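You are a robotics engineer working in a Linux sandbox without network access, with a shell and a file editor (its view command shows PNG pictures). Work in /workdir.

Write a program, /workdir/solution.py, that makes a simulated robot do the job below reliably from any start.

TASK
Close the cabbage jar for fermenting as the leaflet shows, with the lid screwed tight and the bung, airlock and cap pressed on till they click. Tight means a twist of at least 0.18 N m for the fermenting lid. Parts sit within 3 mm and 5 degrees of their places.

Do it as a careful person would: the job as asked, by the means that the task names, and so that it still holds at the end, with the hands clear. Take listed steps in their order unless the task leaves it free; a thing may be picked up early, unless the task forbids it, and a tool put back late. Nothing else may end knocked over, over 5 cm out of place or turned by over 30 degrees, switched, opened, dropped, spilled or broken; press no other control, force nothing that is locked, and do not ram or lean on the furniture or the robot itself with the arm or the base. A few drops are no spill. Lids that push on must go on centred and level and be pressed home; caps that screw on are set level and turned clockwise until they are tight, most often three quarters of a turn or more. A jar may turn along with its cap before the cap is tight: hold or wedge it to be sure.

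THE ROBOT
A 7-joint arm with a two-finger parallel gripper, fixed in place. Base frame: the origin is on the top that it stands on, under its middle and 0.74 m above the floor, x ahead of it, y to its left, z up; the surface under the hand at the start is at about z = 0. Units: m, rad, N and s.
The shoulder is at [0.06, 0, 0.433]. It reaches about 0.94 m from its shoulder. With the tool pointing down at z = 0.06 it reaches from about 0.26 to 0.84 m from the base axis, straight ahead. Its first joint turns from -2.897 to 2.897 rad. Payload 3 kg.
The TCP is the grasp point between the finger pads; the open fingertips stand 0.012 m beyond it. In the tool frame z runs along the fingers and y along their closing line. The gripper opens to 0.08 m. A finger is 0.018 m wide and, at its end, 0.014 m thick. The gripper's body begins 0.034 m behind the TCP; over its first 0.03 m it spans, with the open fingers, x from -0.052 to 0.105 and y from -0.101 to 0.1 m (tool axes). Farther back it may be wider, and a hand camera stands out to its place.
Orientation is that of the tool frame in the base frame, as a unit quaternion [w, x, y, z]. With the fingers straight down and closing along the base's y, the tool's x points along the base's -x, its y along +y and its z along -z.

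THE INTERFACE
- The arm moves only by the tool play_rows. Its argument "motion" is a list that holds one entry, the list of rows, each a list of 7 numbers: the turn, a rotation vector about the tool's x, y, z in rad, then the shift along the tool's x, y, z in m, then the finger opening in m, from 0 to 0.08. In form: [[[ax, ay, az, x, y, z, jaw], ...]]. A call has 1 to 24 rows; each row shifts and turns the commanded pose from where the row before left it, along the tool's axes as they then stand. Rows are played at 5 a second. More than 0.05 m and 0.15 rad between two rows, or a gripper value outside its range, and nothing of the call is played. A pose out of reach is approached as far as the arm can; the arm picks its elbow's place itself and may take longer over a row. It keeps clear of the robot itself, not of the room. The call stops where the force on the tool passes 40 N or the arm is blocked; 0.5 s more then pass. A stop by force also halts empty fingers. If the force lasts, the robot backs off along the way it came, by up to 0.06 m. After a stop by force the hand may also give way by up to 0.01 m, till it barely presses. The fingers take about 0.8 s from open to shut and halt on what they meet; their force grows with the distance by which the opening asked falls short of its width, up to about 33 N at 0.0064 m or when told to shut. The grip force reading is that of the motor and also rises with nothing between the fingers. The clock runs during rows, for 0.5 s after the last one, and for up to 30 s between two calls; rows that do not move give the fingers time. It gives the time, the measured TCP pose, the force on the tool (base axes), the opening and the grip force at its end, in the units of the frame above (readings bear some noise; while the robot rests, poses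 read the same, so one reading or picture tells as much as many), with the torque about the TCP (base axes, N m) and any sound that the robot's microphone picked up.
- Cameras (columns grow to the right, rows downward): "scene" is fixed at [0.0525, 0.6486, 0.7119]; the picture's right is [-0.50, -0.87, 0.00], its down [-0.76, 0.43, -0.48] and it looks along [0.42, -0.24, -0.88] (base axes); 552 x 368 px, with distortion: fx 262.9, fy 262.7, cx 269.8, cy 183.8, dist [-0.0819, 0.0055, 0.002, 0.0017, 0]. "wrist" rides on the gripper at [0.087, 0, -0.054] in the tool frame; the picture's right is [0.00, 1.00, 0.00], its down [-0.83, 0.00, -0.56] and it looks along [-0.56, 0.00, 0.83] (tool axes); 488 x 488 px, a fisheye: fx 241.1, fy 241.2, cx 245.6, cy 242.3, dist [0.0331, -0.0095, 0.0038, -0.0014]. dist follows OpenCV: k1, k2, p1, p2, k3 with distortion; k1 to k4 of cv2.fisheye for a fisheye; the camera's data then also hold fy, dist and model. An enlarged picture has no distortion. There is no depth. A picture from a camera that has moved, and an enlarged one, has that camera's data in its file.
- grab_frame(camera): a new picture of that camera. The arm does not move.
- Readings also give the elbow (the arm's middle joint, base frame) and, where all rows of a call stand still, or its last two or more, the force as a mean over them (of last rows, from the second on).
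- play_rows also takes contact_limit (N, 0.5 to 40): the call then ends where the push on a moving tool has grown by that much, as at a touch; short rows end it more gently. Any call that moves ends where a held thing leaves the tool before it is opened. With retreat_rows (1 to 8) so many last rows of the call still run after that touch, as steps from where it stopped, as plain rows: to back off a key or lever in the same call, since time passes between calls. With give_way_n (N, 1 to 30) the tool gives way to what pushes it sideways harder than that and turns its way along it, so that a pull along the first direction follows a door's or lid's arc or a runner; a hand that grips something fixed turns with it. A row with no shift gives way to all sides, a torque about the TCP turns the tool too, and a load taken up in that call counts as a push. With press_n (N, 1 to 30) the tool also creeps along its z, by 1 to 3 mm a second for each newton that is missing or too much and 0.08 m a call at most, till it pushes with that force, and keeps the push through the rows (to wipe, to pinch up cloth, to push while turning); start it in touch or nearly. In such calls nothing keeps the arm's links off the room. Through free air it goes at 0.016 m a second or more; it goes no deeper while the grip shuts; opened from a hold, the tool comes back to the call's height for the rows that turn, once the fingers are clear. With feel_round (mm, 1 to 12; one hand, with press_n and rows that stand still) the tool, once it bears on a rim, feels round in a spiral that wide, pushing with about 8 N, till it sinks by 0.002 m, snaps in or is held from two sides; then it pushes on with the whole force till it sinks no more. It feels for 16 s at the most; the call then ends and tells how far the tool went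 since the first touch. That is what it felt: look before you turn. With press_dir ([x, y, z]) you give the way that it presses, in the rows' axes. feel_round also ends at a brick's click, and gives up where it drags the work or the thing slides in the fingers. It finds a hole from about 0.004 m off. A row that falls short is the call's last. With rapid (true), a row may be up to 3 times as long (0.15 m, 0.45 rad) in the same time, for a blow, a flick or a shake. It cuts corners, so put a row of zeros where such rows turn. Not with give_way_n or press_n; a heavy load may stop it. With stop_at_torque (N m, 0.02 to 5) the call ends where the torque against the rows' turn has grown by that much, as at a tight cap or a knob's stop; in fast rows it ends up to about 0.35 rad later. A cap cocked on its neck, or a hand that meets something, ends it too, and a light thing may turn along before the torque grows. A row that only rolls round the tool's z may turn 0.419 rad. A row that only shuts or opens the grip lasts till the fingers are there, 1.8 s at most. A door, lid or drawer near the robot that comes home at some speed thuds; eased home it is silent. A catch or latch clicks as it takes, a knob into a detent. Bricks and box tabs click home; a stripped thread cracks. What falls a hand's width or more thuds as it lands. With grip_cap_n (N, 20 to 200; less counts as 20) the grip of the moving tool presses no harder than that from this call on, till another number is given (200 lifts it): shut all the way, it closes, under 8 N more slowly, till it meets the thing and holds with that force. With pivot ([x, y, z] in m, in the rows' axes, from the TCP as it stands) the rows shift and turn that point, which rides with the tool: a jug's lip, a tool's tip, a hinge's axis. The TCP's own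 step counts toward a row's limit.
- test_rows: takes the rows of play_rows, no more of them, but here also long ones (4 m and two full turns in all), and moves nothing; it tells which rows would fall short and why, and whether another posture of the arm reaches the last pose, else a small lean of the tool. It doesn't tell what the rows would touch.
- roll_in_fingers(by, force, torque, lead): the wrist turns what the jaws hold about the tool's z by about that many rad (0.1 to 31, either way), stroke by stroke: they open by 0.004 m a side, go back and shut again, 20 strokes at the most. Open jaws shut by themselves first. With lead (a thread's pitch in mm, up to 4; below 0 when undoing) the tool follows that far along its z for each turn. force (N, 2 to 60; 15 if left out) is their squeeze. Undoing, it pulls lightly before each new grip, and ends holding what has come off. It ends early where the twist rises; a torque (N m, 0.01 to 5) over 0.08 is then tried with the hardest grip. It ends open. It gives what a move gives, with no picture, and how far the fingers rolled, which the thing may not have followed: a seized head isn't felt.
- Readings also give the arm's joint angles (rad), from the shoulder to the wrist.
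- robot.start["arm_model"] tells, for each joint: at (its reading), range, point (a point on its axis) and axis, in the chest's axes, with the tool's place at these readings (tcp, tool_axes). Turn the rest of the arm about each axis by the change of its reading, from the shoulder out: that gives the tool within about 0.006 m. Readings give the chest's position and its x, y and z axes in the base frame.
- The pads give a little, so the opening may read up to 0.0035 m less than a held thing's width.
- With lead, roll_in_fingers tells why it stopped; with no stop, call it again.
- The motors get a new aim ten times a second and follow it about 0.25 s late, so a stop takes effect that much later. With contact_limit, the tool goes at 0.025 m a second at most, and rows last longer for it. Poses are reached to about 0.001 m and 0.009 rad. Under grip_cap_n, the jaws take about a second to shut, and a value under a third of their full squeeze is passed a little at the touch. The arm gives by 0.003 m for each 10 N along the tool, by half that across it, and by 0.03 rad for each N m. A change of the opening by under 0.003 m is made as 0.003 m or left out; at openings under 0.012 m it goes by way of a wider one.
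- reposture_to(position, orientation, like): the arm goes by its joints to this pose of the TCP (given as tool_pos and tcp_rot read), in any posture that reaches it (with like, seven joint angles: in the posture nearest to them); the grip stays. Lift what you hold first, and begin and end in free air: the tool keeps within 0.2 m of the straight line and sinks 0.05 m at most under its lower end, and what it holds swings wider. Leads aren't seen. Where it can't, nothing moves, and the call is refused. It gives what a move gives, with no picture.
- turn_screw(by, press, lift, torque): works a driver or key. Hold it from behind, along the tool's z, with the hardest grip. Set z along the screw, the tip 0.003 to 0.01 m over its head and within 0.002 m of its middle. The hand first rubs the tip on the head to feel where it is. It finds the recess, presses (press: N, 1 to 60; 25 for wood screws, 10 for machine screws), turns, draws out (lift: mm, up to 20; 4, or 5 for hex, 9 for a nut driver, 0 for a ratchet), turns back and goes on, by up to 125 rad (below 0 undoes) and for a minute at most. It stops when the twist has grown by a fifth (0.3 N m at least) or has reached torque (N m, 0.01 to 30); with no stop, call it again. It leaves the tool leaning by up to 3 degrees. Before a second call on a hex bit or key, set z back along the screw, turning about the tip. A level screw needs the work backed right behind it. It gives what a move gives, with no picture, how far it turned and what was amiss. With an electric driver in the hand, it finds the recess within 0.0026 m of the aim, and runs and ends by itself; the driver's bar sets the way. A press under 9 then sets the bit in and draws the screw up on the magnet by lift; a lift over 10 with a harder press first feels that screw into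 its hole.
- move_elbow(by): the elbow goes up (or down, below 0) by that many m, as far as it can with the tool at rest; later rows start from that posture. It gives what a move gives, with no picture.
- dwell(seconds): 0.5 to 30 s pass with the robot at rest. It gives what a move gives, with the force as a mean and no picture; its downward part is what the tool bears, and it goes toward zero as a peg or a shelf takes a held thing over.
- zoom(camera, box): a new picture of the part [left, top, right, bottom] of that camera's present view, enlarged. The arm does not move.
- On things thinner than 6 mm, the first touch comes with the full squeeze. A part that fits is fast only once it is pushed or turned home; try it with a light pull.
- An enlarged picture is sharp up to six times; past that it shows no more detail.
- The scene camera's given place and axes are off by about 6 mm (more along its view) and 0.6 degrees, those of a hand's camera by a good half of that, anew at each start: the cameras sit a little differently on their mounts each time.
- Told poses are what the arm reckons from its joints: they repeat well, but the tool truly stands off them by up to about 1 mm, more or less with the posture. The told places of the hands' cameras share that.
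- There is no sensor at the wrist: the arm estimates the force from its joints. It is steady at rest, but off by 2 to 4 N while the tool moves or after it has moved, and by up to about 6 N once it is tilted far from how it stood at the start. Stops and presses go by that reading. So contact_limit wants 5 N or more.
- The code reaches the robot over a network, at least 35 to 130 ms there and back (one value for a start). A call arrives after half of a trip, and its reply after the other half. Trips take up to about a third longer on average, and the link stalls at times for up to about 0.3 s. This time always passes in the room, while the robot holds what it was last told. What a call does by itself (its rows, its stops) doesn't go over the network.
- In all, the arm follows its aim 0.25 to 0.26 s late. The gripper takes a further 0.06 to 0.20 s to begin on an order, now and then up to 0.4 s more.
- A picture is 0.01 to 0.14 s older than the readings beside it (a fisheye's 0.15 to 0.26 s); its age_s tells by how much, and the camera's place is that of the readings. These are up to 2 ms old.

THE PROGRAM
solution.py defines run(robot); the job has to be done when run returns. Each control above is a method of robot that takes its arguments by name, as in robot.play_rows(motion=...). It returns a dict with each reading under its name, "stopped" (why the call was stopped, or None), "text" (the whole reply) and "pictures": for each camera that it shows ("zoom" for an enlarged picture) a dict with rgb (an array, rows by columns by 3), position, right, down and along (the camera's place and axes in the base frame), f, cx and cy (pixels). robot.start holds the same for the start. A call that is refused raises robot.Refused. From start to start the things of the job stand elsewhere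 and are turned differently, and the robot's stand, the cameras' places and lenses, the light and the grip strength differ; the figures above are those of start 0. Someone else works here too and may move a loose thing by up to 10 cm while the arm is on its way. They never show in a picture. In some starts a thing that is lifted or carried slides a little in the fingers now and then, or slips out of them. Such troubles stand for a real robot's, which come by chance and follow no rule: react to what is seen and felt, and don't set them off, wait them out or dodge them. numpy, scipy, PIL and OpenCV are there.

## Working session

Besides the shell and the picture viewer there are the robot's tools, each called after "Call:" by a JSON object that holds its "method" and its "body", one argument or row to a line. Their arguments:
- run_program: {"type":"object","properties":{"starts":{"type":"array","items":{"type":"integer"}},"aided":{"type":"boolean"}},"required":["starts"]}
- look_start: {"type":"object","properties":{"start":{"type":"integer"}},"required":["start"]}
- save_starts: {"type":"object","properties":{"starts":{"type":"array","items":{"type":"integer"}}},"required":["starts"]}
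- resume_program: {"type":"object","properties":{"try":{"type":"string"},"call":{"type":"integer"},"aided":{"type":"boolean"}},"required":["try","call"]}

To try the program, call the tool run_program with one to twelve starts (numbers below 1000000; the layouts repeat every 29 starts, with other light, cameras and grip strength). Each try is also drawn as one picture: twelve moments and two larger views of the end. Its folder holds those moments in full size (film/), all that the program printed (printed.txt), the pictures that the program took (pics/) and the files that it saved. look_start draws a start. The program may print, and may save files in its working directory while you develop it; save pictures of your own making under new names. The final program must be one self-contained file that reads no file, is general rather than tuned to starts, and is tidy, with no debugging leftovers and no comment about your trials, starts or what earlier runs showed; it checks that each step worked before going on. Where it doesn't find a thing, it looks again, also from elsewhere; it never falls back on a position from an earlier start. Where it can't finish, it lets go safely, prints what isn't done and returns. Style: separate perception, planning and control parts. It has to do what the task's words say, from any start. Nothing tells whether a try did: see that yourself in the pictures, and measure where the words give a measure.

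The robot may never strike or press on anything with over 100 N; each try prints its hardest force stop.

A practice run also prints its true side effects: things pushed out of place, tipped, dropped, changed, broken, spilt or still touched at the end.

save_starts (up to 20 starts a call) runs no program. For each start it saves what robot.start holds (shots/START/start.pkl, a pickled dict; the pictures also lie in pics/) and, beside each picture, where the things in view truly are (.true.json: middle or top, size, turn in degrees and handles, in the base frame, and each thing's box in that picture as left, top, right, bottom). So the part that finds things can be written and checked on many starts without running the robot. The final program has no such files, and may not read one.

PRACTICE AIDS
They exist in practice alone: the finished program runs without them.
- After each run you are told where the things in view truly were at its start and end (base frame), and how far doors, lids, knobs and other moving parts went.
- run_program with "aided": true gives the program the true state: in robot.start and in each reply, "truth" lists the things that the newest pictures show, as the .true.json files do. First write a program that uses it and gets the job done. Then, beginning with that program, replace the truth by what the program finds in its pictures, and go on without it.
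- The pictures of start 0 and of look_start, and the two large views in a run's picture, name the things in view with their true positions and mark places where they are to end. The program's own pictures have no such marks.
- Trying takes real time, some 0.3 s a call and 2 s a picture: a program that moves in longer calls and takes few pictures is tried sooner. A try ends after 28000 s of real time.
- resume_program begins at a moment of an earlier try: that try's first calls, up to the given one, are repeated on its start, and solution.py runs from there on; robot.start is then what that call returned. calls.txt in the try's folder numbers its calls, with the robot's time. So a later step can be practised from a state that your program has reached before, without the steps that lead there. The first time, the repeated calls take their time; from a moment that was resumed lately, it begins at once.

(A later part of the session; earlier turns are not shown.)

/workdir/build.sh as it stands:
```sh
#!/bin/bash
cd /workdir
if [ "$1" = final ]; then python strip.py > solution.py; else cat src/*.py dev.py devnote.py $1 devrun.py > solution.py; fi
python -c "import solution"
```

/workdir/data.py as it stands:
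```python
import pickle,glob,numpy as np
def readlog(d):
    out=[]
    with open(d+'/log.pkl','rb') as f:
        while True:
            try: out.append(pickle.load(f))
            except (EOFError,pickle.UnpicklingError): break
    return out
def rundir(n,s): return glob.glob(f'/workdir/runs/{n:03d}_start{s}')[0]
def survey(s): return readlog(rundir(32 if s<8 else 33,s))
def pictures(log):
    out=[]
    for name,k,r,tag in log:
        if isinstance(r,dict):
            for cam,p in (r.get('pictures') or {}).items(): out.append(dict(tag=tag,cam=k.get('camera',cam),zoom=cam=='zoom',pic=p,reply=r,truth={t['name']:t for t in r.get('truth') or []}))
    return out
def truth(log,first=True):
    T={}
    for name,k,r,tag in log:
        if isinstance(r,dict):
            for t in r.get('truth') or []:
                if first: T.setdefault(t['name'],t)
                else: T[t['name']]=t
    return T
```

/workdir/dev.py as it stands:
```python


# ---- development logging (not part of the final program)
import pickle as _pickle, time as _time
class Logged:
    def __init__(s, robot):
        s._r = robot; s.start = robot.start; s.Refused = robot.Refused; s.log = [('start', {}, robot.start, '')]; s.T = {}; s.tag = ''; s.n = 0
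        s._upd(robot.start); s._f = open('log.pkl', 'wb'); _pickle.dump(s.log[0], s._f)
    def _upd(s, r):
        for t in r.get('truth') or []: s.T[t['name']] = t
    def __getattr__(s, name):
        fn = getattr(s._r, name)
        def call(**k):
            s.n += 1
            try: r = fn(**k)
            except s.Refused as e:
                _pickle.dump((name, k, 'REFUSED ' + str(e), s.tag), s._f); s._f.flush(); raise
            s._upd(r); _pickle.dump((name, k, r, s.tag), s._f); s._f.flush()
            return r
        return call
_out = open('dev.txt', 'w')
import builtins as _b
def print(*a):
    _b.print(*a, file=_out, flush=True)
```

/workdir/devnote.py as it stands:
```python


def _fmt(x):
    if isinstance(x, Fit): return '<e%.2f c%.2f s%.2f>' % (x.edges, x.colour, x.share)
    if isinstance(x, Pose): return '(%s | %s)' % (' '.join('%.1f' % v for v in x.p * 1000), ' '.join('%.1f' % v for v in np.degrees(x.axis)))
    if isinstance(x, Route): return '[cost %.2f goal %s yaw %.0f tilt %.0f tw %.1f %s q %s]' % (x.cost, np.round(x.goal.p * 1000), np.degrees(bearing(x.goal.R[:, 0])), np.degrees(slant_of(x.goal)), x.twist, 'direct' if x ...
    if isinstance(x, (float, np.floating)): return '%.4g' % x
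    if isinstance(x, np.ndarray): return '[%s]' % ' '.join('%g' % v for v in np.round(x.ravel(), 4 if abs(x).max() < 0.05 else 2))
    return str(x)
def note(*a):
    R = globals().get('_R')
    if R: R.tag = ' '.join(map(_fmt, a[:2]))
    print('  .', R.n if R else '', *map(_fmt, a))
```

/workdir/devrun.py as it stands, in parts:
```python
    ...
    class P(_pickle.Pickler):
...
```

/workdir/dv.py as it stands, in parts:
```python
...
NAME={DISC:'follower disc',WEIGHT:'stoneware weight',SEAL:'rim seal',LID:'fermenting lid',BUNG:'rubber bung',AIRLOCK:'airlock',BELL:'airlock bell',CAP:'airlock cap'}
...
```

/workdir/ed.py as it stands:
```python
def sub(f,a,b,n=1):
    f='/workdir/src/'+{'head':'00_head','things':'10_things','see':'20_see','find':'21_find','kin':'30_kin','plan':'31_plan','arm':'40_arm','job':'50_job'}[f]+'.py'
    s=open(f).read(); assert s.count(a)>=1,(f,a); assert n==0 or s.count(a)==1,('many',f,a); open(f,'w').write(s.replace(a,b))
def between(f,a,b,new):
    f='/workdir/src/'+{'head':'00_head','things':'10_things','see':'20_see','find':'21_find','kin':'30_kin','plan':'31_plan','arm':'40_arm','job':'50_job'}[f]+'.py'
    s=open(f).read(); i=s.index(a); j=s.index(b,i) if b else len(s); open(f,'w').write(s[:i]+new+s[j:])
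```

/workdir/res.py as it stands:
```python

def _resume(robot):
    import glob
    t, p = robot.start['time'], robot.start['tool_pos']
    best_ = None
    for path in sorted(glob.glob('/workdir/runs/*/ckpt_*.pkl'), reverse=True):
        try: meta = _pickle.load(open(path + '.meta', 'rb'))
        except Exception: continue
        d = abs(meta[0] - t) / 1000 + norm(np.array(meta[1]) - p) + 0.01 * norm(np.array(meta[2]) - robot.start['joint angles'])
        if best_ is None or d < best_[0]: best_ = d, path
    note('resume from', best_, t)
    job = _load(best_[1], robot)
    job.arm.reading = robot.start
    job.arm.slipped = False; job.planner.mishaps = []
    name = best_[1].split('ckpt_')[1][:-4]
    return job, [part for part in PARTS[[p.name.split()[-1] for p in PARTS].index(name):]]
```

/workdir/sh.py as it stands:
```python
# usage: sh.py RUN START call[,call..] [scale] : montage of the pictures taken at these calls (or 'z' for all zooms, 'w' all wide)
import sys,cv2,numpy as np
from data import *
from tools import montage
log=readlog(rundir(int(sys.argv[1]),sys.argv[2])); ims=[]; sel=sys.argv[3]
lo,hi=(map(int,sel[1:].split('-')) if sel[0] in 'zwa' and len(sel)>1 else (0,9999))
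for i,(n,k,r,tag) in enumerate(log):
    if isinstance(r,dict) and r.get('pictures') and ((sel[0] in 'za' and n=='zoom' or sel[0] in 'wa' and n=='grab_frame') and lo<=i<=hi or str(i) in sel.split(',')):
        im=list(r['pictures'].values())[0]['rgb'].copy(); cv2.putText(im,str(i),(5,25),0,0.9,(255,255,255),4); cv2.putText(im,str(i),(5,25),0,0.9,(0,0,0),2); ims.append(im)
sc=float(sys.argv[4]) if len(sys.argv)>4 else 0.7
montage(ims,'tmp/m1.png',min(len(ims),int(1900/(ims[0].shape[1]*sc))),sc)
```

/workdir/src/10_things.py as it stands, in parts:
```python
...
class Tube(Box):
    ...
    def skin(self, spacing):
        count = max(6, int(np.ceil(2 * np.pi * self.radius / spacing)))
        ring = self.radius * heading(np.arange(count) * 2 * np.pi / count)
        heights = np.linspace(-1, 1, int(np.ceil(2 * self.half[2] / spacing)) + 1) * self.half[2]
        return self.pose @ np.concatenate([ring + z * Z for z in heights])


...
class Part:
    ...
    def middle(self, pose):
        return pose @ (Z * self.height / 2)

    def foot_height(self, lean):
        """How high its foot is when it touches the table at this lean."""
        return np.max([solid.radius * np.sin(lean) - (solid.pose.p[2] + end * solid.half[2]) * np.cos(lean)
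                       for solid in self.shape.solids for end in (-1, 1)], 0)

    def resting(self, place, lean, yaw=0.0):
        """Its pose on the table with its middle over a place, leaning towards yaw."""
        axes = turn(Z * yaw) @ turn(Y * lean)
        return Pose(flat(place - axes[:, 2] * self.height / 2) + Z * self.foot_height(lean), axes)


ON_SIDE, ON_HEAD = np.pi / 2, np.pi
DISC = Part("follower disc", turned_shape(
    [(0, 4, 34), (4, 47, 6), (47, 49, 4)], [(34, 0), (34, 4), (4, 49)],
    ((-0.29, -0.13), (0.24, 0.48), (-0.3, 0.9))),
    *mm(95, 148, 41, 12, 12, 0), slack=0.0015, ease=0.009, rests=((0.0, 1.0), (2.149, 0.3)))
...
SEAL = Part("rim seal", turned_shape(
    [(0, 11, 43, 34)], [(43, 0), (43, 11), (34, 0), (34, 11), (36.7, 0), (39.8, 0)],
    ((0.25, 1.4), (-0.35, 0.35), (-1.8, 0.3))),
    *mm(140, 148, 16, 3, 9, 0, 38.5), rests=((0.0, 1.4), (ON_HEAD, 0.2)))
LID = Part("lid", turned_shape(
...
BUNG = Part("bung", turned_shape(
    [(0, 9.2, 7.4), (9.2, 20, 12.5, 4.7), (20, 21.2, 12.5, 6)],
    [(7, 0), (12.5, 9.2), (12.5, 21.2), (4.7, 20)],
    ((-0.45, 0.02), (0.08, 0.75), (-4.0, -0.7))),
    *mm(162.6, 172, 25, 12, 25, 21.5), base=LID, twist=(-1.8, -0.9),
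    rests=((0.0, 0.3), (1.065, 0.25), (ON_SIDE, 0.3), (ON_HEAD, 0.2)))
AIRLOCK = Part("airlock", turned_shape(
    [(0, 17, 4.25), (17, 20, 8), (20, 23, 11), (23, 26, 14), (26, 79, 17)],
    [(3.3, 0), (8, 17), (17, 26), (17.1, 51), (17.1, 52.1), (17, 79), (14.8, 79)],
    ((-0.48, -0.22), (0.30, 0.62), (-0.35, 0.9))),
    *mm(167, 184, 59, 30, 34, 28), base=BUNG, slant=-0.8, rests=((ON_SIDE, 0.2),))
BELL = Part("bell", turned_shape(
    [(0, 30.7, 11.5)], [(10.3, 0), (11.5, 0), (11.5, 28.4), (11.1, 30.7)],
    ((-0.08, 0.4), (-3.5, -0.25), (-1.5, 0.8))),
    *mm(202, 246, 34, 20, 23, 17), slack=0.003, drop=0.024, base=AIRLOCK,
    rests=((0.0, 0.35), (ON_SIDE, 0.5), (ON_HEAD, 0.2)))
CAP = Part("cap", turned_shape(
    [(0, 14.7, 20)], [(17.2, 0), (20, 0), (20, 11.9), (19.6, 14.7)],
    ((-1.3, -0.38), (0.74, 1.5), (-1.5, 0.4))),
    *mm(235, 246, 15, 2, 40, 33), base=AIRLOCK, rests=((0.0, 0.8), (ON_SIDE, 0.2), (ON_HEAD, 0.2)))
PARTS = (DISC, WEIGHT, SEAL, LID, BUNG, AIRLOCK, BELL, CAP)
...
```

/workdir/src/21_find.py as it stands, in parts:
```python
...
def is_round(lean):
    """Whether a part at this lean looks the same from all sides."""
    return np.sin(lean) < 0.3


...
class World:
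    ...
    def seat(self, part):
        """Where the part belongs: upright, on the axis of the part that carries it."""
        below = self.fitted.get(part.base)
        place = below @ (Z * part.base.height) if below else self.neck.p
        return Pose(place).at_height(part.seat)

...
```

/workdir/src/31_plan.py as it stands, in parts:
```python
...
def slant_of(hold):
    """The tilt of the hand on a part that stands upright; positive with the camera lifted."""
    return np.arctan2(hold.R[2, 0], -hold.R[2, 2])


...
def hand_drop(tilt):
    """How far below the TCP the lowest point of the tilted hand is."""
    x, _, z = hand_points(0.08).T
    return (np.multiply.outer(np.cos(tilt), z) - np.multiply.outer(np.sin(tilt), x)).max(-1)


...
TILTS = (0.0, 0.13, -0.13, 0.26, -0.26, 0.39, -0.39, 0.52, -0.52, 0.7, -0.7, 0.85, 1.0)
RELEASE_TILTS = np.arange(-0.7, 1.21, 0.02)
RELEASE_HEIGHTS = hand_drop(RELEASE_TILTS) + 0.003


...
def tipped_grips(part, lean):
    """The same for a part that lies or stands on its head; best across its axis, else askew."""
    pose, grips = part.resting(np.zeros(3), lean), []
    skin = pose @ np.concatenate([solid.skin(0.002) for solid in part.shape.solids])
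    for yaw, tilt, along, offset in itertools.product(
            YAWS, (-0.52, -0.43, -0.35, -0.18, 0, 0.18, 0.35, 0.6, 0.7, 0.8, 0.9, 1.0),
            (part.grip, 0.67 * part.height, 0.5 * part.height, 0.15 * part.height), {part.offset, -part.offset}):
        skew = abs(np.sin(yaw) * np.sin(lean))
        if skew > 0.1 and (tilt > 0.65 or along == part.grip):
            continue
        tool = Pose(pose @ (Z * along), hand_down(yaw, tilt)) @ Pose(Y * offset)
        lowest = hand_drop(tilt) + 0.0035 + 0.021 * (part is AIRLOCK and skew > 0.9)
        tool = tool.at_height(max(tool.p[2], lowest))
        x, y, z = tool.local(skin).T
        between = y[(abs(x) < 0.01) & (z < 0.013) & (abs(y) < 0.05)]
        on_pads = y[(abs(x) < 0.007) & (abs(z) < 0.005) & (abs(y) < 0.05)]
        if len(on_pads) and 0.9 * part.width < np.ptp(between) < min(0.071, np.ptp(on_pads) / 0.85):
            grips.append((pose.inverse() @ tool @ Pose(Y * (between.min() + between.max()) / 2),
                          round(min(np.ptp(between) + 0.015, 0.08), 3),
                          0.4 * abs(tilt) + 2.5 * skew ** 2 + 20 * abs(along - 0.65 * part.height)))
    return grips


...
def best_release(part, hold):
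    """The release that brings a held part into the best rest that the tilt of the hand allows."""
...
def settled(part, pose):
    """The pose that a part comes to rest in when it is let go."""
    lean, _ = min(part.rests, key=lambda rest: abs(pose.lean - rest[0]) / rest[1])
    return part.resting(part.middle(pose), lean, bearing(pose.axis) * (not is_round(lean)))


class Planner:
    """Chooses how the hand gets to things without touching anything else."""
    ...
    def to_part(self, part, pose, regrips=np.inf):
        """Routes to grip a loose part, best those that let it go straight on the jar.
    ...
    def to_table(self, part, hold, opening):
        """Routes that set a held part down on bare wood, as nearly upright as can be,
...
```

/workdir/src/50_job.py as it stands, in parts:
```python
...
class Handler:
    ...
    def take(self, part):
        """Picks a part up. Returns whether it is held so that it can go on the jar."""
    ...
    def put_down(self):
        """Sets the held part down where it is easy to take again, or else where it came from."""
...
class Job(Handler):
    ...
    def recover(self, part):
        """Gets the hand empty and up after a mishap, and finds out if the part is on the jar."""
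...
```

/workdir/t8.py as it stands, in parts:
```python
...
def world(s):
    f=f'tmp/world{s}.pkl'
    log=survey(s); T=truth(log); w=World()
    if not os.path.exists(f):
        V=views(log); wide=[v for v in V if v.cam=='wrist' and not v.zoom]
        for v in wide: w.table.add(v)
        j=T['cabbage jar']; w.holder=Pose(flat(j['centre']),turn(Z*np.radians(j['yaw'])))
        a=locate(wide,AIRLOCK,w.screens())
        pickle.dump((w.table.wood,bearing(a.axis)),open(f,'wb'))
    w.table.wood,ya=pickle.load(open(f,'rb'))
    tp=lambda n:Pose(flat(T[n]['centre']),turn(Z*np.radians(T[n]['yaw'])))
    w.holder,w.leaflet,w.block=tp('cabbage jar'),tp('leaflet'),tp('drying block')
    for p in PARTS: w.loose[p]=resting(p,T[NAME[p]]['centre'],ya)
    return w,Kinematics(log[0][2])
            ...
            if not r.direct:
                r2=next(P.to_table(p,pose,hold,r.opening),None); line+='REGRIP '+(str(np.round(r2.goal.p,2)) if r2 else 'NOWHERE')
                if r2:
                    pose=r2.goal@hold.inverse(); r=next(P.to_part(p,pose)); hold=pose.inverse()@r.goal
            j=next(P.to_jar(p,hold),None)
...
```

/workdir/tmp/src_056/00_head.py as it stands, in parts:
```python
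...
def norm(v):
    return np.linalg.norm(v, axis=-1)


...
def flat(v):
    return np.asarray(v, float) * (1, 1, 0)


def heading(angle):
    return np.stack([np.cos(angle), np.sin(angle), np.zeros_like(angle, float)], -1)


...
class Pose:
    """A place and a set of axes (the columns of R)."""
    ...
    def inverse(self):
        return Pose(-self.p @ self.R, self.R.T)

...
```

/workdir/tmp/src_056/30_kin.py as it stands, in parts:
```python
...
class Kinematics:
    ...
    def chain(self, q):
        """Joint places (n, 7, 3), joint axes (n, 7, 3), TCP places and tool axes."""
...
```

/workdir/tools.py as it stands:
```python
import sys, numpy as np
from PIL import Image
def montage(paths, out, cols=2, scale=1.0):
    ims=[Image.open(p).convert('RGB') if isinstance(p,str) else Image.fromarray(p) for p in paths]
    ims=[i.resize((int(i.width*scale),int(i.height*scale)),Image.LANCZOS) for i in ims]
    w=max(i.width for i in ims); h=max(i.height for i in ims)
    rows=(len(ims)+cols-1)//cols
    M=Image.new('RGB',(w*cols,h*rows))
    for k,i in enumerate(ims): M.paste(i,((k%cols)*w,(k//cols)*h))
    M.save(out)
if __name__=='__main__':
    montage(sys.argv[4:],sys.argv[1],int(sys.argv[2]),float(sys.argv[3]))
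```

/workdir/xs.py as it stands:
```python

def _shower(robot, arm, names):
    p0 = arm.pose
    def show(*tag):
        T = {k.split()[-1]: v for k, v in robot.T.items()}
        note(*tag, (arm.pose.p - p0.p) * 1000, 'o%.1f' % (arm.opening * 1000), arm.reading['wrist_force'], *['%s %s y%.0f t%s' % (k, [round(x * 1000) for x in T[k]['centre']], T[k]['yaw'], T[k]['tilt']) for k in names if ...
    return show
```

```bash
cd /workdir; python - <<'E'
s=open('t8.py').read()
s=s.replace("resting(p,T[NAME[p]]['centre'],ya)","p.resting(np.array(T[NAME[p]]['centre']),p.rests[0][0],ya*(p is AIRLOCK))").replace("P.to_table(p,pose,hold,r.opening)","P.to_table(p,hold,r.opening)").replace("pose=r2.goal@hold.inverse();","pose=settled(p,r2.goal@hold.inverse());")
s=s.replace("w.holder,w.leaflet,w.block=tp('cabbage jar'),tp('leaflet'),tp('drying block')","w.holder,w.leaflet,w.block=tp('cabbage jar'),tp('leaflet'),tp('drying block'); w.neck=Pose(w.holder.p)")
open('t8.py','w').write(s)
E
cat > t29.py <<'E'
from t8 import *
s=int(sys.argv[1]); rng=np.random.default_rng(s)
w,k=world(s); P=Planner(k,w)
for p in PARTS:
    p0=w.loose[p]
    for lean,_ in p.rests[1:]:
        pose=p.resting(p.middle(p0),lean,rng.uniform(-3,3)*(not is_round(lean))); line='%-6s %.2f r%.2f:'%(p.name[-6:],lean,norm(flat(pose.p)-k.foot)); t0=time.time()
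        for n in range(5):
            w.loose[p]=pose; r=next(P.to_part(p,pose),None)
            if r is None: line+=' NO PICK'; break
            hold=pose.inverse()@r.goal; line+=' pick c%.1f t%.2f h%.0f o%.0f'%(r.cost,slant_of(r.goal),r.goal.p[2]*1000,r.opening*1000)
            if r.direct: line+=' DIRECT'; break
            rel=best_release(p,hold); r2=next(P.to_table(p,hold,r.opening),None)
            if not r2: line+=' NOWHERE %s'%rel; break
            q=r2.goal@hold.inverse(); pose=settled(p,q); line+=' -> t%.2f lean %.2f drop %.0f risk %.2f |'%(rel.tilt,q.lean,1000*(q.p[2]-p.foot_height(q.lean)),rel.risk)
        print(line,'%.0fs'%(time.time()-t0))
    del w.loose[p]; w.fitted[p]=w.seat(p)
E
(python t29.py 8 > tmp/o8 2>&1 &  python t29.py 5 > tmp/o5 2>&1 & python t8.py 6 7 9 11 > tmp/o1 2>&1; wait); cat tmp/o8 tmp/o5 tmp/o1; nproc
```

```text
r disc 2.15 r0.76: pick c5.1 t-0.18 h17 o27 -> t1.20 lean 0.77 drop -0 risk 0.59 | pick c0.6 t0.00 h41 o28 DIRECT 2s
weight 1.57 r0.51: pick c3.4 t1.00 h32 o79 -> t-0.54 lean 0.03 drop 1 risk 0.01 | pick c0.6 t0.00 h42 o44 DIRECT 2s
weight 2.30 r0.50: pick c6.0 t0.18 h33 o79 -> t-0.56 lean 1.56 drop 0 risk 0.00 | pick c3.7 t-0.18 h32 o79 -> t1.18 lean 0.21 drop 1 risk 0.19 | pick c0.6 t0.00 h42 o44 DIRECT 5s
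weight 3.14 r0.50: pick c5.9 t1.00 h23 o79 -> t-0.56 lean 1.58 drop 0 risk 0.00 | pick c3.7 t-0.18 h32 o79 -> t1.18 lean 0.21 drop 1 risk 0.19 | pick c0.6 t0.00 h42 o44 DIRECT 7s
m seal 3.14 r0.84: NO PICK 0s
bung   1.06 r0.36: pick c3.7 t-0.00 h19 o40 -> t1.04 lean 0.03 drop 0 risk 0.01 | pick c0.7 t0.00 h25 o41 DIRECT 5s
bung   1.57 r0.35: pick c4.8 t-0.35 h18 o40 -> t1.10 lean 0.12 drop 3 risk 0.21 | pick c0.7 t0.00 h25 o41 DIRECT 4s
bung   3.14 r0.36: pick c9.6 t-0.43 h18 o40 -> t0.96 lean 1.75 drop 4 risk 0.49 | pick c3.5 t-0.43 h18 o40 -> t1.08 lean 0.06 drop 2 risk 0.07 | pick c0.7 t0.00 h25 o41 DIRECT 22s
bell   1.57 r0.53: pick c8.8 t0.00 h15 o53 -> t0.00 lean 1.57 drop 0 risk 0.00 | pick c3.5 t-0.35 h18 o38 -> t1.20 lean 0.02 drop 1 risk 0.01 | pick c0.6 t0.00 h34 o39 DIRECT 10s
bell   3.14 r0.52: pick c7.7 t-0.52 h26 o38 -> t0.92 lean 1.70 drop 3 risk 0.11 | pick c3.4 t-0.35 h18 o38 -> t1.20 lean 0.02 drop 1 risk 0.01 | pick c0.6 t0.00 h34 o39 DIRECT 10s
cap    1.57 r0.24: pick c9.2 t0.60 h20 o57 -> t0.60 lean 1.57 drop 0 risk 0.00 | pick c3.7 t-0.18 h20 o55 -> t1.00 lean 0.39 drop 1 risk 0.25 | pick c0.6 t0.00 h15 o56 DIRECT 11s
cap    3.14 r0.23: pick c6.8 t-0.43 h18 o55 -> t1.04 lean 1.67 drop 3 risk 0.33 | pick c3.4 t-0.52 h26 o55 -> t0.94 lean 0.11 drop 1 risk 0.02 | pick c0.6 t0.00 h15 o56 DIRECT 11s
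r disc 2.15 r0.55: pick c4.4 t-0.18 h17 o27 -> t1.20 lean 0.77 drop 0 risk 0.59 | pick c0.7 t0.00 h41 o28 DIRECT 3s
weight 1.57 r0.59: pick c5.1 t0.00 h32 o68 -> t1.20 lean 0.45 drop -0 risk 0.81 | pick c0.7 t0.00 h42 o44 DIRECT 3s
weight 2.30 r0.57: pick c6.3 t0.00 h33 o80 -> t0.80 lean 1.58 drop 0 risk 0.00 | pick c3.2 t-0.43 h32 o79 -> t1.10 lean 0.04 drop 1 risk 0.01 | pick c0.7 t0.00 h42 o44 DIRECT 7s
weight 3.14 r0.57: pick c6.2 t-0.35 h18 o79 -> t1.18 lean 1.61 drop 2 risk 0.07 | pick c3.2 t-0.43 h32 o79 -> t1.10 lean 0.04 drop 1 risk 0.01 | pick c0.7 t0.00 h42 o44 DIRECT 8s
m seal 3.14 r0.59: NO PICK 0s
bung   1.06 r0.31: pick c7.8 t0.60 h18 o44 -> t0.60 lean 1.06 drop -0 risk 0.00 | pick c2.1 t0.90 h19 o40 DIRECT 10s
bung   1.57 r0.31: pick c8.9 t0.60 h18 o43 -> t0.96 lean 1.26 drop 4 risk 0.73 | pick c2.1 t0.90 h19 o40 DIRECT 8s
bung   3.14 r0.31: pick c10.0 t0.90 h18 o40 -> t-0.46 lean 1.78 drop 3 risk 0.54 | pick c4.1 t1.00 h23 o40 -> t-0.46 lean 0.11 drop 3 risk 0.18 | pick c0.8 t0.00 h25 o41 DIRECT 23s
bell   1.57 r0.31: pick c6.4 t1.00 h23 o38 -> t1.00 lean 1.57 drop 0 risk 0.00 | pick c3.4 t-0.35 h18 o38 -> t1.20 lean 0.02 drop 1 risk 0.01 | pick c0.7 t0.00 h34 o39 DIRECT 10s
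bell   3.14 r0.31: pick c6.5 t1.00 h23 o38 -> t-0.44 lean 1.70 drop 3 risk 0.14 | pick c3.8 t1.00 h23 o38 -> t-0.50 lean 0.07 drop 1 risk 0.05 | pick c0.7 t0.00 h34 o39 DIRECT 13s
cap    1.57 r0.28: pick c5.6 t0.00 h20 o55 -> t1.04 lean 0.53 drop 2 risk 0.47 | pick c0.7 t0.00 h15 o56 DIRECT 4s
cap    3.14 r0.28: pick c9.3 t0.00 h16 o55 -> t0.00 lean 3.14 drop 0 risk 0.00 | pick c6.3 t1.00 h23 o55 -> t-0.50 lean 1.64 drop 2 risk 0.15 | pick c3.9 t0.90 h20 o55 -> t-0.46 lean 0.21 drop 0 risk 0.07 | pick c0.7 t0.00 h15 o56 DIRECT 12s
== 6 jar r 0.342 [0, 0, 0]
er disc r0.24 c2.9 t0 sk0  jar c0.8 t0 tw0.0 1.5s 1.6s
airlock r0.36 c3.4 t-0 sk0 REGRIP [0.52 0.23 0.02] jar c0.4 t-44 tw0.0 2.7s 7.7s
== 7 jar r 0.402 [0, 0, 0]
airlock r0.18 c3.8 t20 sk0 REGRIP [0.37 0.42 0.02] jar c0.4 t-44 tw0.0 3.3s 8.1s
== 9 jar r 0.382 [0, 0, 0]
bung    r0.31 c3.0 t-7 sk0  jar c0.6 t-7 tw-1.8 2.2s 2.3s
airlock r0.39 c3.1 t20 sk0 REGRIP [0.36 0.37 0.02] jar c0.4 t-44 tw0.0 2.4s 6.7s
bell    r0.17 c2.6 t0 sk0  jar c0.5 t0 tw0.0 1.8s 1.9s
== 11 jar r 0.462 [0, 0, 0]
er disc r0.84 c3.5 t22 sk0 REGRIP [0.43 0.2  0.04] jar c0.4 t0 tw0.0 1.2s 2.6s
airlock r0.41 c5.8 t-0 sk-45 REGRIP [0.44 0.15 0.02] jar c0.4 t-44 tw0.0 2.3s 6.7s
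2
```

```bash
cd /workdir; cat > e6.py <<'E'
from ed import *
sub('things','''        ring = self.radius * heading(np.arange(count) * 2 * np.pi / count)
''','''        ring = np.concatenate([radius * heading(np.arange(count) * 2 * np.pi / count)
                               for radius in {self.radius, self.bore} - {0}])
''')
E
python e6.py; cat > x7.py <<'E'

def _flipper(job, show, part, rests):
    normal, cost = part.rests, Planner._hold_cost
    def hc(self, part, hold):
        r = best_release(part, hold); return 2.5 * (1 + r.rank + 0.8 * r.risk)
    try:
        Planner._hold_cost = hc; part.rests = rests
        for _ in range(3):
            if abs(job.world.loose[part].lean - rests[0][0]) < .05: break
            job.take(part); show('taken')
            tp = Planner.to_part
            Planner.to_part = lambda s, p, pose, n=0: tp(s, p, pose)
            try: job.put_down()
            finally: Planner.to_part = tp
            show('put down, expect', job.world.loose[part].lean)
    finally: Planner._hold_cost = cost; part.rests = normal
    for _ in range(4):
        direct = job.take(part); show('taken', direct)
        job.put_down(); show('put down, expect', job.world.loose[part].lean)
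        if job.world.loose[part].lean < 0.1: break
def run(robot):
    import traceback
    job, todo = _resume(robot); job.planner.jar_routes = {}
    for part, rests in [(BELL, ((ON_HEAD, .35), (ON_SIDE, .4), (0., .2))), (CAP, ((ON_HEAD, .8), (ON_SIDE, .3), (0., .2))),
                        (BUNG, ((ON_HEAD, .5), (ON_SIDE, .2), (1.065, .3), (0., .2))), (SEAL, ((ON_HEAD, 1.4), (0., .2))), (DISC, ((2.149, .6), (0., .2)))]:
        note('=====', part.name)
        show = _shower(robot, job.arm, [part.name.split()[-1]])
        try: _flipper(job, show, part, rests)
        except Trouble as e:
            print('TROUBLE', e); show('trouble'); job.recover(part)
E
./build.sh "res.py xs.py x7.py"; python t29.py 5 | grep seal; grep ===== runs/056_start8/dev.txt | head -2
```

```text
m seal 3.14 r0.59: pick c5.4 t-0.00 h16 o25 NOWHERE Release(rank=1, risk=np.float64(4.148277434512402e-06), tilt=np.float64(6.661338147750939e-16), height=np.float64(0.01553503179028112)) 1s
  . 26 ===== follower disc
  . 98 ===== weight
```

```bash
cd /workdir; cat > e6.py <<'E'
from ed import *
sub('plan','''RELEASE_TILTS = np.arange(-0.7, 1.21, 0.02)
RELEASE_HEIGHTS = hand_drop(RELEASE_TILTS) + 0.003
''','''RELEASE_TILTS = np.arange(-0.7, 1.41, 0.02)
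RELEASE_HEIGHTS = np.maximum(hand_drop(RELEASE_TILTS) + 0.003, 0.1 - 0.21 * np.cos(RELEASE_TILTS))  # hand and wrist
''')
sub('things','rests=((0.0, 1.4), (ON_HEAD, 0.2))','rests=((0.0, 1.44), (ON_HEAD, 0.2))')
E
python e6.py; python t29.py 5 | cut -c1-200; python - <<'E'
from t8 import *
w,k=world(5); q=np.array([0.3,0.5,0,1.5,0,1,0.]); j,a,p,R=k.chain(q); print(np.round((j[0]-p[0])@R[0]*1000))
E
```

```text
r disc 2.15 r0.55: pick c4.0 t-0.18 h17 o27 -> t1.32 lean 0.65 drop 1 risk 0.43 | pick c0.7 t0.00 h41 o28 DIRECT 2s
weight 1.57 r0.59: pick c4.9 t0.00 h32 o68 -> t1.28 lean 0.39 drop 3 risk 0.67 | pick c0.7 t0.00 h42 o44 DIRECT 2s
weight 2.30 r0.57: pick c6.3 t0.00 h33 o80 -> t0.80 lean 1.58 drop 0 risk 0.00 | pick c3.2 t-0.43 h32 o79 -> t1.10 lean 0.04 drop 1 risk 0.01 | pick c0.7 t0.00 h42 o44 DIRECT 5s
weight 3.14 r0.57: pick c6.2 t-0.35 h18 o79 -> t1.18 lean 1.61 drop 2 risk 0.07 | pick c3.2 t-0.43 h32 o79 -> t1.10 lean 0.04 drop 1 risk 0.01 | pick c0.7 t0.00 h42 o44 DIRECT 6s
m seal 3.14 r0.59: pick c5.4 t-0.00 h16 o25 NOWHERE Release(rank=1, risk=np.float64(4.148277434512402e-06), tilt=np.float64(6.661338147750939e-16), height=np.float64(0.01553503179028112)) 1s
bung   1.06 r0.31: pick c7.8 t0.60 h18 o44 -> t0.60 lean 1.06 drop -0 risk 0.00 | pick c2.1 t0.90 h19 o40 DIRECT 7s
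bung   1.57 r0.31: pick c8.9 t0.60 h18 o43 -> t0.96 lean 1.26 drop 4 risk 0.73 | pick c2.1 t0.90 h19 o40 DIRECT 5s
bung   3.14 r0.31: pick c10.0 t0.90 h18 o40 -> t-0.46 lean 1.78 drop 3 risk 0.54 | pick c4.1 t1.00 h23 o40 -> t-0.46 lean 0.11 drop 3 risk 0.18 | pick c0.8 t0.00 h25 o41 DIRECT 16s
bell   1.57 r0.31: pick c6.4 t1.00 h23 o38 -> t1.00 lean 1.57 drop 0 risk 0.00 | pick c3.4 t-0.35 h18 o38 -> t1.20 lean 0.02 drop 1 risk 0.01 | pick c0.7 t0.00 h34 o39 DIRECT 7s
bell   3.14 r0.31: pick c6.5 t1.00 h23 o38 -> t-0.44 lean 1.70 drop 3 risk 0.14 | pick c3.8 t1.00 h23 o38 -> t-0.50 lean 0.07 drop 1 risk 0.05 | pick c0.7 t0.00 h34 o39 DIRECT 9s
cap    1.57 r0.28: pick c5.6 t0.00 h20 o55 -> t1.04 lean 0.53 drop 2 risk 0.47 | pick c0.7 t0.00 h15 o56 DIRECT 3s
cap    3.14 r0.28: pick c9.3 t0.00 h16 o55 -> t0.00 lean 3.14 drop 0 risk 0.00 | pick c6.3 t1.00 h23 o55 -> t-0.50 lean 1.64 drop 2 risk 0.15 | pick c3.9 t0.90 h20 o55 -> t-0.46 lean 0.21 drop 0 risk 
[[ 711.   -0. -141.]
 [ 711.   -0. -141.]
 [ 522.   -0. -394.]
 [ 456.   -0. -345.]
 [  88.   -0. -207.]
 [  88.   -0. -207.]
 [  -0.   -0. -100.]]
```

```bash
cd /workdir; python - <<'E'
from dv import *
for h,o,c in tipped_grips(SEAL,round(np.pi,3))[:14]:
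    t=SEAL.resting(np.zeros(3),np.pi)@h; print(np.round(t.p*1000,1),round(slant_of(t),2),o,round(c,2),best_release(SEAL,h))
E
```

```text
[ -0.  -37.9  15.5] 0.0 0.025 0.18 Release(rank=1, risk=np.float64(4.148277434512402e-06), tilt=np.float64(6.661338147750939e-16), height=np.float64(0.01553503179028112))
[-0.  37.9 15.5] 0.0 0.025 0.18 Release(rank=1, risk=np.float64(4.148277434512402e-06), tilt=np.float64(6.661338147750939e-16), height=np.float64(0.01553503179028112))
[ -0.  -37.9  15.5] 0.0 0.025 0.0 Release(rank=1, risk=np.float64(4.148277434512402e-06), tilt=np.float64(6.661338147750939e-16), height=np.float64(0.01553503179028112))
[-0.  37.9 15.5] 0.0 0.025 0.0 Release(rank=1, risk=np.float64(4.148277434512402e-06), tilt=np.float64(6.661338147750939e-16), height=np.float64(0.01553503179028112))
[ -0.  -37.9  15.5] 0.0 0.025 0.03 Release(rank=1, risk=np.float64(4.148277434512402e-06), tilt=np.float64(6.661338147750939e-16), height=np.float64(0.01553503179028112))
[-0.  37.9 15.5] 0.0 0.025 0.03 Release(rank=1, risk=np.float64(4.148277434512402e-06), tilt=np.float64(6.661338147750939e-16), height=np.float64(0.01553503179028112))
[ -0.  -37.9  15.5] 0.0 0.025 0.11 Release(rank=1, risk=np.float64(4.148277434512402e-06), tilt=np.float64(6.661338147750939e-16), height=np.float64(0.01553503179028112))
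[-0.  37.9 15.5] 0.0 0.025 0.11 Release(rank=1, risk=np.float64(4.148277434512402e-06), tilt=np.float64(6.661338147750939e-16), height=np.float64(0.01553503179028112))
[  9.8 -36.5  15.5] 0.0 0.025 0.18 Release(rank=1, risk=np.float64(4.148277434512402e-06), tilt=np.float64(6.661338147750939e-16), height=np.float64(0.01553503179028112))
[-9.8 36.5 15.5] 0.0 0.025 0.18 Release(rank=1, risk=np.float64(4.148277434512402e-06), tilt=np.float64(6.661338147750939e-16), height=np.float64(0.015535031790281118))
[  9.8 -36.5  15.5] 0.0 0.025 0.0 Release(rank=1, risk=np.float64(4.148277434512402e-06), tilt=np.float64(6.661338147750939e-16), height=np.float64(0.01553503179028112))
[-9.8 36.5 15.5] 0.0 0.025 0.0 Release(rank=1, risk=np.float64(4.148277434512402e-06), tilt=np.float64(6.661338147750939e-16), height=np.float64(0.01553503179028112))
[  9.8 -36.5  15.5] 0.0 0.025 0.03 Release(rank=1, risk=np.float64(4.148277434512402e-06), tilt=np.float64(6.661338147750939e-16), height=np.float64(0.01553503179028112))
[-9.8 36.5 15.5] 0.0 0.025 0.03 Release(rank=1, risk=np.float64(4.148277434512402e-06), tilt=np.float64(6.661338147750939e-16), height=np.float64(0.01553503179028112))
```

```bash
cd /workdir; cat > e6.py <<'E'
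from ed import *
sub('plan','(abs(x) < 0.007) & (abs(z) < 0.005)','(abs(x) < 0.008) & (abs(z) < 0.007)')
E
python e6.py; python t29.py 8 | cut -c1-200 | grep -E "seal|bung|cap"; ./build.sh "res.py xs.py x7.py"
```

```text
m seal 3.14 r0.84: NO PICK 2s
bung   1.06 r0.36: pick c3.7 t-0.00 h19 o40 -> t1.04 lean 0.03 drop 0 risk 0.01 | pick c0.7 t0.00 h25 o41 DIRECT 4s
bung   1.57 r0.35: pick c4.5 t-0.52 h26 o40 -> t0.94 lean 0.11 drop 2 risk 0.16 | pick c0.7 t0.00 h25 o41 DIRECT 3s
bung   3.14 r0.36: pick c9.6 t-0.43 h18 o40 -> t0.96 lean 1.75 drop 4 risk 0.49 | pick c3.5 t-0.43 h18 o40 -> t1.08 lean 0.06 drop 2 risk 0.07 | pick c0.7 t0.00 h25 o41 DIRECT 16s
cap    1.57 r0.24: pick c7.8 t0.60 h20 o54 -> t0.60 lean 1.57 drop 0 risk 0.00 | pick c3.4 t-0.52 h26 o55 -> t0.94 lean 0.11 drop 1 risk 0.02 | pick c0.6 t0.00 h15 o56 DIRECT 7s
cap    3.14 r0.23: pick c6.2 t1.00 h23 o55 -> t-0.50 lean 1.64 drop 2 risk 0.15 | pick c3.9 t-0.18 h20 o55 -> t1.00 lean 0.39 drop 1 risk 0.25 | pick c0.6 t0.00 h15 o56 DIRECT 8s
```

Call:
{"method": "resume_program", "body": {
  "try": "056_start8",
  "call": 26,
  "aided": true
}}

```text
start 8: the program ran to its end; ended at 634 s after 331 calls; force stops 0; side effects: none; picture: runs/057_start8/film.png
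truly, at the start (base frame, m): follower disc middle [0.634, 0.487, 0.025], turned 135.0 degrees; stoneware weight middle [0.416, 0.346, 0.02], turned -142.0 degrees; rim seal middle [0.764, 0.454, 0.006], turned -159.0 degrees; airlock bell middle [0.563, 0.114, 0.016], turned -24.0 degrees; fermenting lid middle [0.671, 0.316, 0.021], turned -26.0 degrees; rubber bung middle [0.417, 0.066, 0.011], turned -96.0 degrees; airlock middle [0.329, 0.078, 0.017], turned -47.0 degrees; airlock cap middle [0.207, 0.182, 0.008], turned -115.0 degrees; cabbage jar middle [0.506, 0.216, 0.079], turned -135.0 degrees; drying block middle [0.262, -0.007, 0.011], turned -135.0 degrees; leaflet middle [0.805, 0.05, 0.133], turned -141.0 degrees
truly, at the end (base frame, m): follower disc middle [0.255, 0.295, 0.025], turned 25.0 degrees; stoneware weight middle [0.416, 0.346, 0.02], turned -142.0 degrees; rim seal middle [0.422, 0.526, 0.006], turned -18.0 degrees; airlock bell middle [0.508, -0.106, 0.011], turned -147.0 degrees; fermenting lid middle [0.671, 0.316, 0.021], turned -26.0 degrees; rubber bung middle [0.419, 0.062, 0.011], turned -95.0 degrees; airlock middle [0.329, 0.078, 0.017], turned -47.0 degrees; airlock cap middle [0.285, 0.438, 0.008], turned 115.0 degrees; cabbage jar middle [0.506, 0.216, 0.079], turned -135.0 degrees
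TROUBLE the hand did not get where it was sent (stopped in row 9: the arm was blocked (hand on something outsi
TROUBLE it slipped out of the fingers
```

```bash
cd /workdir; cut -c1-210 runs/057_start8/dev.txt | sed 's/ q \[.*//' | grep -v correction
```

```text
  . 0 resume from (np.float64(0.000512310562561722), '/workdir/runs/056_start8/ckpt_disc.pkl') 39.5
  . 0 ===== bell
  . 0 route [cost 7.69 goal [562. 114.  36.] yaw -90 tilt -22 tw 0.0 REGRIP
  . 8 close look bell <e0.03 c-0.00 s1.00> 3.1<e0.06 c-0.00 s1.00> 1.6<e0.24 c-0.01 s1.00> 1.6<e0.19 c-0.01 s1.00> 1.6<e0.04 c-0.00 s1.00> 0.0<e0.03 c-0.00 s1.00>
  . 9 route [cost 0.42 goal [470.  93. 400.] yaw -167 tilt 13 tw 0.0 direct
  . 12 route [cost 7.92 goal [630. 150.  36.] yaw 0 tilt -22 tw 0.0 REGRIP
  . 20 close look bell <e0.87 c0.70 s1.00> 3.1<e0.71 c0.53 s1.00> 1.6<e0.37 c0.57 s1.00> 1.6<e0.52 c0.58 s1.00> 1.6<e0.53 c0.57 s1.00> 0.0<e0.84 c0.73 s1.00>
  . 24 gripped bell 0.0223 26.3 [-0.0003 0.0002 0.0008]
  . 26 taken [146.72 -62.87 2.46] o22.1 [1.7, 1.0, 1.6] bell [650, 151, 325] y-24 t0 
  . 26 route [cost 0.96 goal [496. -87.  21.] yaw -60 tilt 56 tw 0.0 direct
  . 35 put down, expect 1.571 [-24.85 -269.49 5.04] o39.1 [0.4, 1.6, 1.9] bell [508, -106, 11] y-147 t89 
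  . 35 route [cost 3.86 goal [ 512. -113.   23.] yaw 120 tilt 57 tw 0.0 REGRIP
TROUBLE the hand did not get where it was sent (stopped in row 9: the arm was blocked (hand on something outside); the commanded pose is now the measured one)
  . 41 trouble [32.53 -367.6 -209.65] o39.1 [0.7, 1.6, 0.1] bell [508, -106, 11] y-147 t89 
  . 43 ===== cap
  . 43 route [cost 6.98 goal [208. 181.  18.] yaw 0 tilt -22 tw 0.0 REGRIP
  . 52 close look cap <e0.82 c0.64 s1.00> 3.1<e0.50 c0.55 s1.00> 1.6<e0.26 c0.26 s1.00> 1.6<e0.15 c0.19 s1.00> 1.6<e0.18 c0.25 s1.00> 0.0<e0.82 c0.64 s1.00>
  . 56 gripped cap 0.0389 37.2 [0.0003 0.0002 -0.0003]
  . 58 taken [-253 374.27 -4.84] o38.9 [1.3, 2.0, 1.9] cap [282, 221, 334] y-115 t0 
  . 58 route [cost 0.85 goal [290. 440.  25.] yaw 165 tilt 60 tw 0.0 direct
  . 66 put down, expect 1.571 [-211.77 584.95 3.27] o55.9 [0.4, 1.8, 0.3] cap [307, 427, 8] y77 t180 
  . 66 route [cost 4.91 goal [280. 442.  20.] yaw 165 tilt -0 tw 0.0 REGRIP
  . 70 gone cap <e0.26 c0.05 s1.00>
  . 70 route [cost 6.59 goal [307. 427.  18.] yaw 0 tilt -22 tw 0.0 REGRIP
  . 78 close look cap <e0.59 c0.46 s1.00> 3.1<e0.61 c0.29 s1.00> 1.6<e0.24 c0.18 s1.00> 1.6<e0.25 c0.12 s1.00> 1.6<e0.21 c0.20 s1.00> 0.0<e0.59 c0.46 s1.00>
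  . 82 gripped cap 0.0382 30.1 [0.0006 0 -0.0001]
  . 84 taken [-206.88 580.7 -3.77] o38.2 [1.7, 0.3, 0.8] cap [328, 427, 335] y77 t180 
  . 84 route [cost 0.85 goal [290. 440.  25.] yaw 165 tilt 60 tw 0.0 direct
  . 92 put down, expect 1.571 [-213.47 585.06 3.67] o56.1 [0.0, 1.4, 0.7] cap [281, 433, 20] y-106 t90 
  . 92 route [cost 4.91 goal [280. 442.  20.] yaw 165 tilt -0 tw 0.0 REGRIP
  . 100 close look cap <e0.56 c0.79 s1.00> 3.1<e0.21 c0.35 s1.00> 1.6<e0.86 c0.83 s1.00> 1.6<e0.86 c0.83 s1.00> 1.6<e0.56 c0.78 s1.00> 0.0<e0.20 c0.33 s1.00>
  . 101 route [cost 3.90 goal [287. 432.  20.] yaw 164 tilt 46 tw 0.0 REGRIP
  . 109 close look cap <e0.90 c0.68 s1.00> 3.1<e0.11 c0.16 s1.00> 1.6<e0.90 c0.68 s1.00> 1.6<e0.81 c0.59 s1.00> 1.6<e0.90 c0.68 s1.00> 0.0<e0.11 c0.13 s1.00>
  . 113 gripped cap 0.0391 30 [0.0004 -0.0001 0.0005]
  . 115 taken [-210.73 573.14 -4.22] o39.1 [2.1, 2.2, 1.1] cap [319, 421, 344] y-106 t90 
  . 115 route [cost 0.72 goal [278. 442.  19.] yaw 0 tilt -26 tw 0.0 direct
  . 123 put down, expect 3.142 [-238.29 595.09 -1.16] o55.0 [1.5, 2.1, 1.4] cap [279, 442, 13] y99 t163 
  . 123 route [cost 6.34 goal [280. 442.  23.] yaw 120 tilt 57 tw 0.0 REGRIP
  . 131 close look cap <e0.98 c0.82 s1.00> 0.0<e0.61 c0.81 s1.00> 1.6<e0.20 c0.27 s1.00> 1.6<e0.16 c0.27 s1.00> 1.6<e0.23 c0.23 s1.00> 3.1<e0.98 c0.82 s1.00>
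  . 135 gripped cap 0.0381 29.6 [0.0002 0.0002 0.0005]
  . 137 taken False [-231.69 556.78 1.01] o38.1 [-0.3, 1.4, 0.0] cap [304, 403, 334] y100 t180 
  . 137 route [cost 0.62 goal [296. 442.  24.] yaw 0 tilt -29 tw 0.0 direct
  . 145 put down, expect 1.571 [-218.73 595.72 2.58] o55.2 [2.2, 1.0, 0.9] cap [282, 439, 20] y-88 t90 
  . 145 route [cost 4.89 goal [278. 442.  20.] yaw 180 tilt 0 tw 0.0 REGRIP
  . 153 close look cap <e0.83 c0.83 s1.00> 0.0<e0.19 c0.34 s1.00> 1.6<e0.82 c0.83 s1.00> 1.6<e0.55 c0.75 s1.00> 1.6<e0.83 c0.83 s1.00> 3.1<e0.20 c0.35 s1.00>
  . 157 gripped cap 0.0388 33.2 [-0 0 0.0002]
  . 159 taken False [-254.73 591.26 -7.49] o38.8 [-1.1, 0.2, -0.5] cap [282, 438, 341] y-91 t90 
  . 159 route [cost 0.62 goal [279. 444.  21.] yaw 120 tilt 56 tw 0.0 direct
  . 168 put down, expect 0 [-238.99 566.95 0.87] o54.7 [0.2, 2.0, -0.5] cap [285, 438, 8] y115 t0 
  . 168 ===== bung
  . 168 route [cost 7.12 goal [417.  66.  28.] yaw -60 tilt -30 tw 0.0 REGRIP
  . 176 close look bung <e0.81 c0.86 s1.00> 3.1<e0.25 c0.47 s1.00> 1.6<e0.28 c0.63 s1.00> 1.6<e0.36 c0.39 s1.00> 1.6<e0.26 c0.61 s1.00> 1.1<e0.38 c0.63 s1.00> 1.1<e0.23 c0.62 s1.00> 1.1<e0.22 c0.60 s1.00> 0.0<e
  . 180 gripped bung 0.0216 5.7 [-0.0001 -0.0003 -0.0003]
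TROUBLE it slipped out of the fingers
  . 181 trouble [122.48 -352.04 -312.83] o21.6 [1.1, 0.3, 1.6] bung [419, 62, 20] y-95 t0 
  . 184 ===== rim seal
  . 184 route [cost 6.46 goal [727. 452.  19.] yaw 90 tilt 30 tw 0.0 REGRIP
  . 193 close look rim seal <e0.97 c0.96 s0.95> 3.1<e0.60 c0.97 s0.94> 0.0<e0.97 c0.96 s0.95>
  . 197 gripped rim seal 0.0087 37.9 [-0.0001 0.0017 -0.0004]
  . 199 taken [296.07 383.57 -8.47] o8.5 [1.0, 1.2, 0.5] seal [766, 429, 331] y-154 t1 
  . 199 route [cost 0.44 goal [451. 498.  19.] yaw -135 tilt 30 tw 0.0 direct
  . 207 put down, expect 0 [23.02 456.19 -3.57] o24.6 [2.3, 0.7, 0.3] seal [421, 523, 6] y-18 t0 
  . 207 route [cost 5.42 goal [443. 558.  16.] yaw -30 tilt 0 tw 0.0 REGRIP
  . 215 close look rim seal <e0.99 c0.98 s1.00> 3.1<e0.61 c0.98 s1.00> 0.0<e0.99 c0.98 s1.00>
  . 219 gripped rim seal 0.0085 38 [-0.0003 0.0003 0.0001]
  . 221 taken [6.74 514.86 -10.6] o8.4 [-0.3, -0.4, -0.1] seal [419, 525, 331] y-19 t0 
  . 221 route [cost 0.42 goal [443. 558.  16.] yaw -30 tilt 0 tw 0.0 direct
  . 229 put down, expect 0 [10.94 515.86 -6.3] o25.3 [0.6, 1.5, 0.2] seal [423, 526, 6] y-19 t0 
  . 229 route [cost 5.42 goal [443. 558.  16.] yaw -30 tilt 0 tw 0.0 REGRIP
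  . 233 route [cost 5.42 goal [443. 558.  16.] yaw -30 tilt 0 tw 0.0 REGRIP
  . 241 close look rim seal <e0.99 c0.97 s1.00> 3.1<e0.60 c0.98 s1.00> 0.0<e0.99 c0.97 s1.00>
  . 245 gripped rim seal 0.0084 38.1 [-0.0004 0.0002 -0]
  . 247 taken [11.63 517.22 -10.66] o8.4 [0.2, -0.1, -0.7] seal [425, 527, 331] y-19 t0 
  . 247 route [cost 0.42 goal [443. 558.  16.] yaw -30 tilt 0 tw 0.0 direct
  . 255 put down, expect 0 [12.03 515.32 -5.76] o25.3 [0.1, -0.1, 0.6] seal [425, 526, 6] y-19 t0 
  . 255 route [cost 0.63 goal [443. 558.  16.] yaw -30 tilt 0 tw 0.0 direct
  . 263 close look rim seal <e0.99 c0.97 s1.00> 0.0<e0.99 c0.97 s1.00> 3.1<e0.60 c0.97 s1.00>
  . 267 gripped rim seal 0.0084 37.9 [-0.0002 -0.0005 0.0003]
  . 269 taken True [12.58 515.87 -10.48] o8.4 [-0.7, 0.5, 1.5] seal [425, 526, 332] y-19 t0 
  . 269 route [cost 0.42 goal [443. 558.  16.] yaw -30 tilt 0 tw 0.0 direct
  . 277 put down, expect 0 [10.78 518.57 -5.89] o25.3 [0.5, 0.2, -0.2] seal [422, 526, 6] y-18 t0 
  . 277 ===== follower disc
  . 277 route [cost 4.79 goal [635. 485.  41.] yaw 165 tilt -30 tw 0.0 REGRIP
  . 285 close look follower disc <e0.83 c0.92 s1.00> 2.1<e0.27 c0.27 s1.00> 2.1<e0.25 c0.28 s1.00> 2.1<e0.19 c0.20 s1.00> 0.0<e0.83 c0.92 s1.00>
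  . 289 gripped follower disc 0.0111 38.1 [-0.0002 0.0005 0.0006]
  . 291 taken [166.28 -66.95 7.26] o11.1 [0.0, -0.6, -0.1] disc [608, 495, 337] y135 t0 
  . 291 route [cost 0.74 goal [257. 298.  31.] yaw -135 tilt 65 tw 0.0 direct
  . 300 put down, expect 2.149 [-161.14 -237.05 14.27] o28.0 [2.8, 2.3, 1.4] disc [257, 292, 17] y83 t123 
  . 300 route [cost 3.67 goal [250. 291.  18.] yaw 45 tilt -25 tw 0.0 REGRIP
  . 308 close look follower disc <e0.98 c0.28 s0.87> 0.0<e0.09 c0.09 s0.86> 2.1<e0.97 c0.28 s0.87> 2.1<e0.97 c0.28 s0.87> 2.1<e0.97 c0.28 s0.87>
  . 309 route [cost 4.17 goal [263. 296.  23.] yaw -140 tilt 57 tw 0.0 REGRIP
  . 317 close look follower disc <e0.97 c0.71 s1.00> 0.0<e0.18 c0.05 s1.00> 2.1<e0.97 c0.71 s1.00> 2.1<e0.97 c0.71 s1.00> 2.1<e0.97 c0.71 s1.00>
  . 321 gripped follower disc 0.0105 38.2 [0.0008 0.0001 -0.0004]
  . 323 taken False [-142.73 -235.5 3.65] o10.4 [2.2, 1.3, 1.5] disc [293, 321, 345] y75 t123 
  . 323 route [cost 0.63 goal [250. 290.  45.] yaw 45 tilt -39 tw 0.0 direct
  . 331 put down, expect 0 [-175.45 -254.59 26.44] o27.3 [0.9, 1.3, 0.0] disc [255, 295, 25] y25 t0 
  . 331 cpu 82.02
```

```bash
cd /workdir; python sh.py 57 8 z 0.55
```

```text
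(no output)
```

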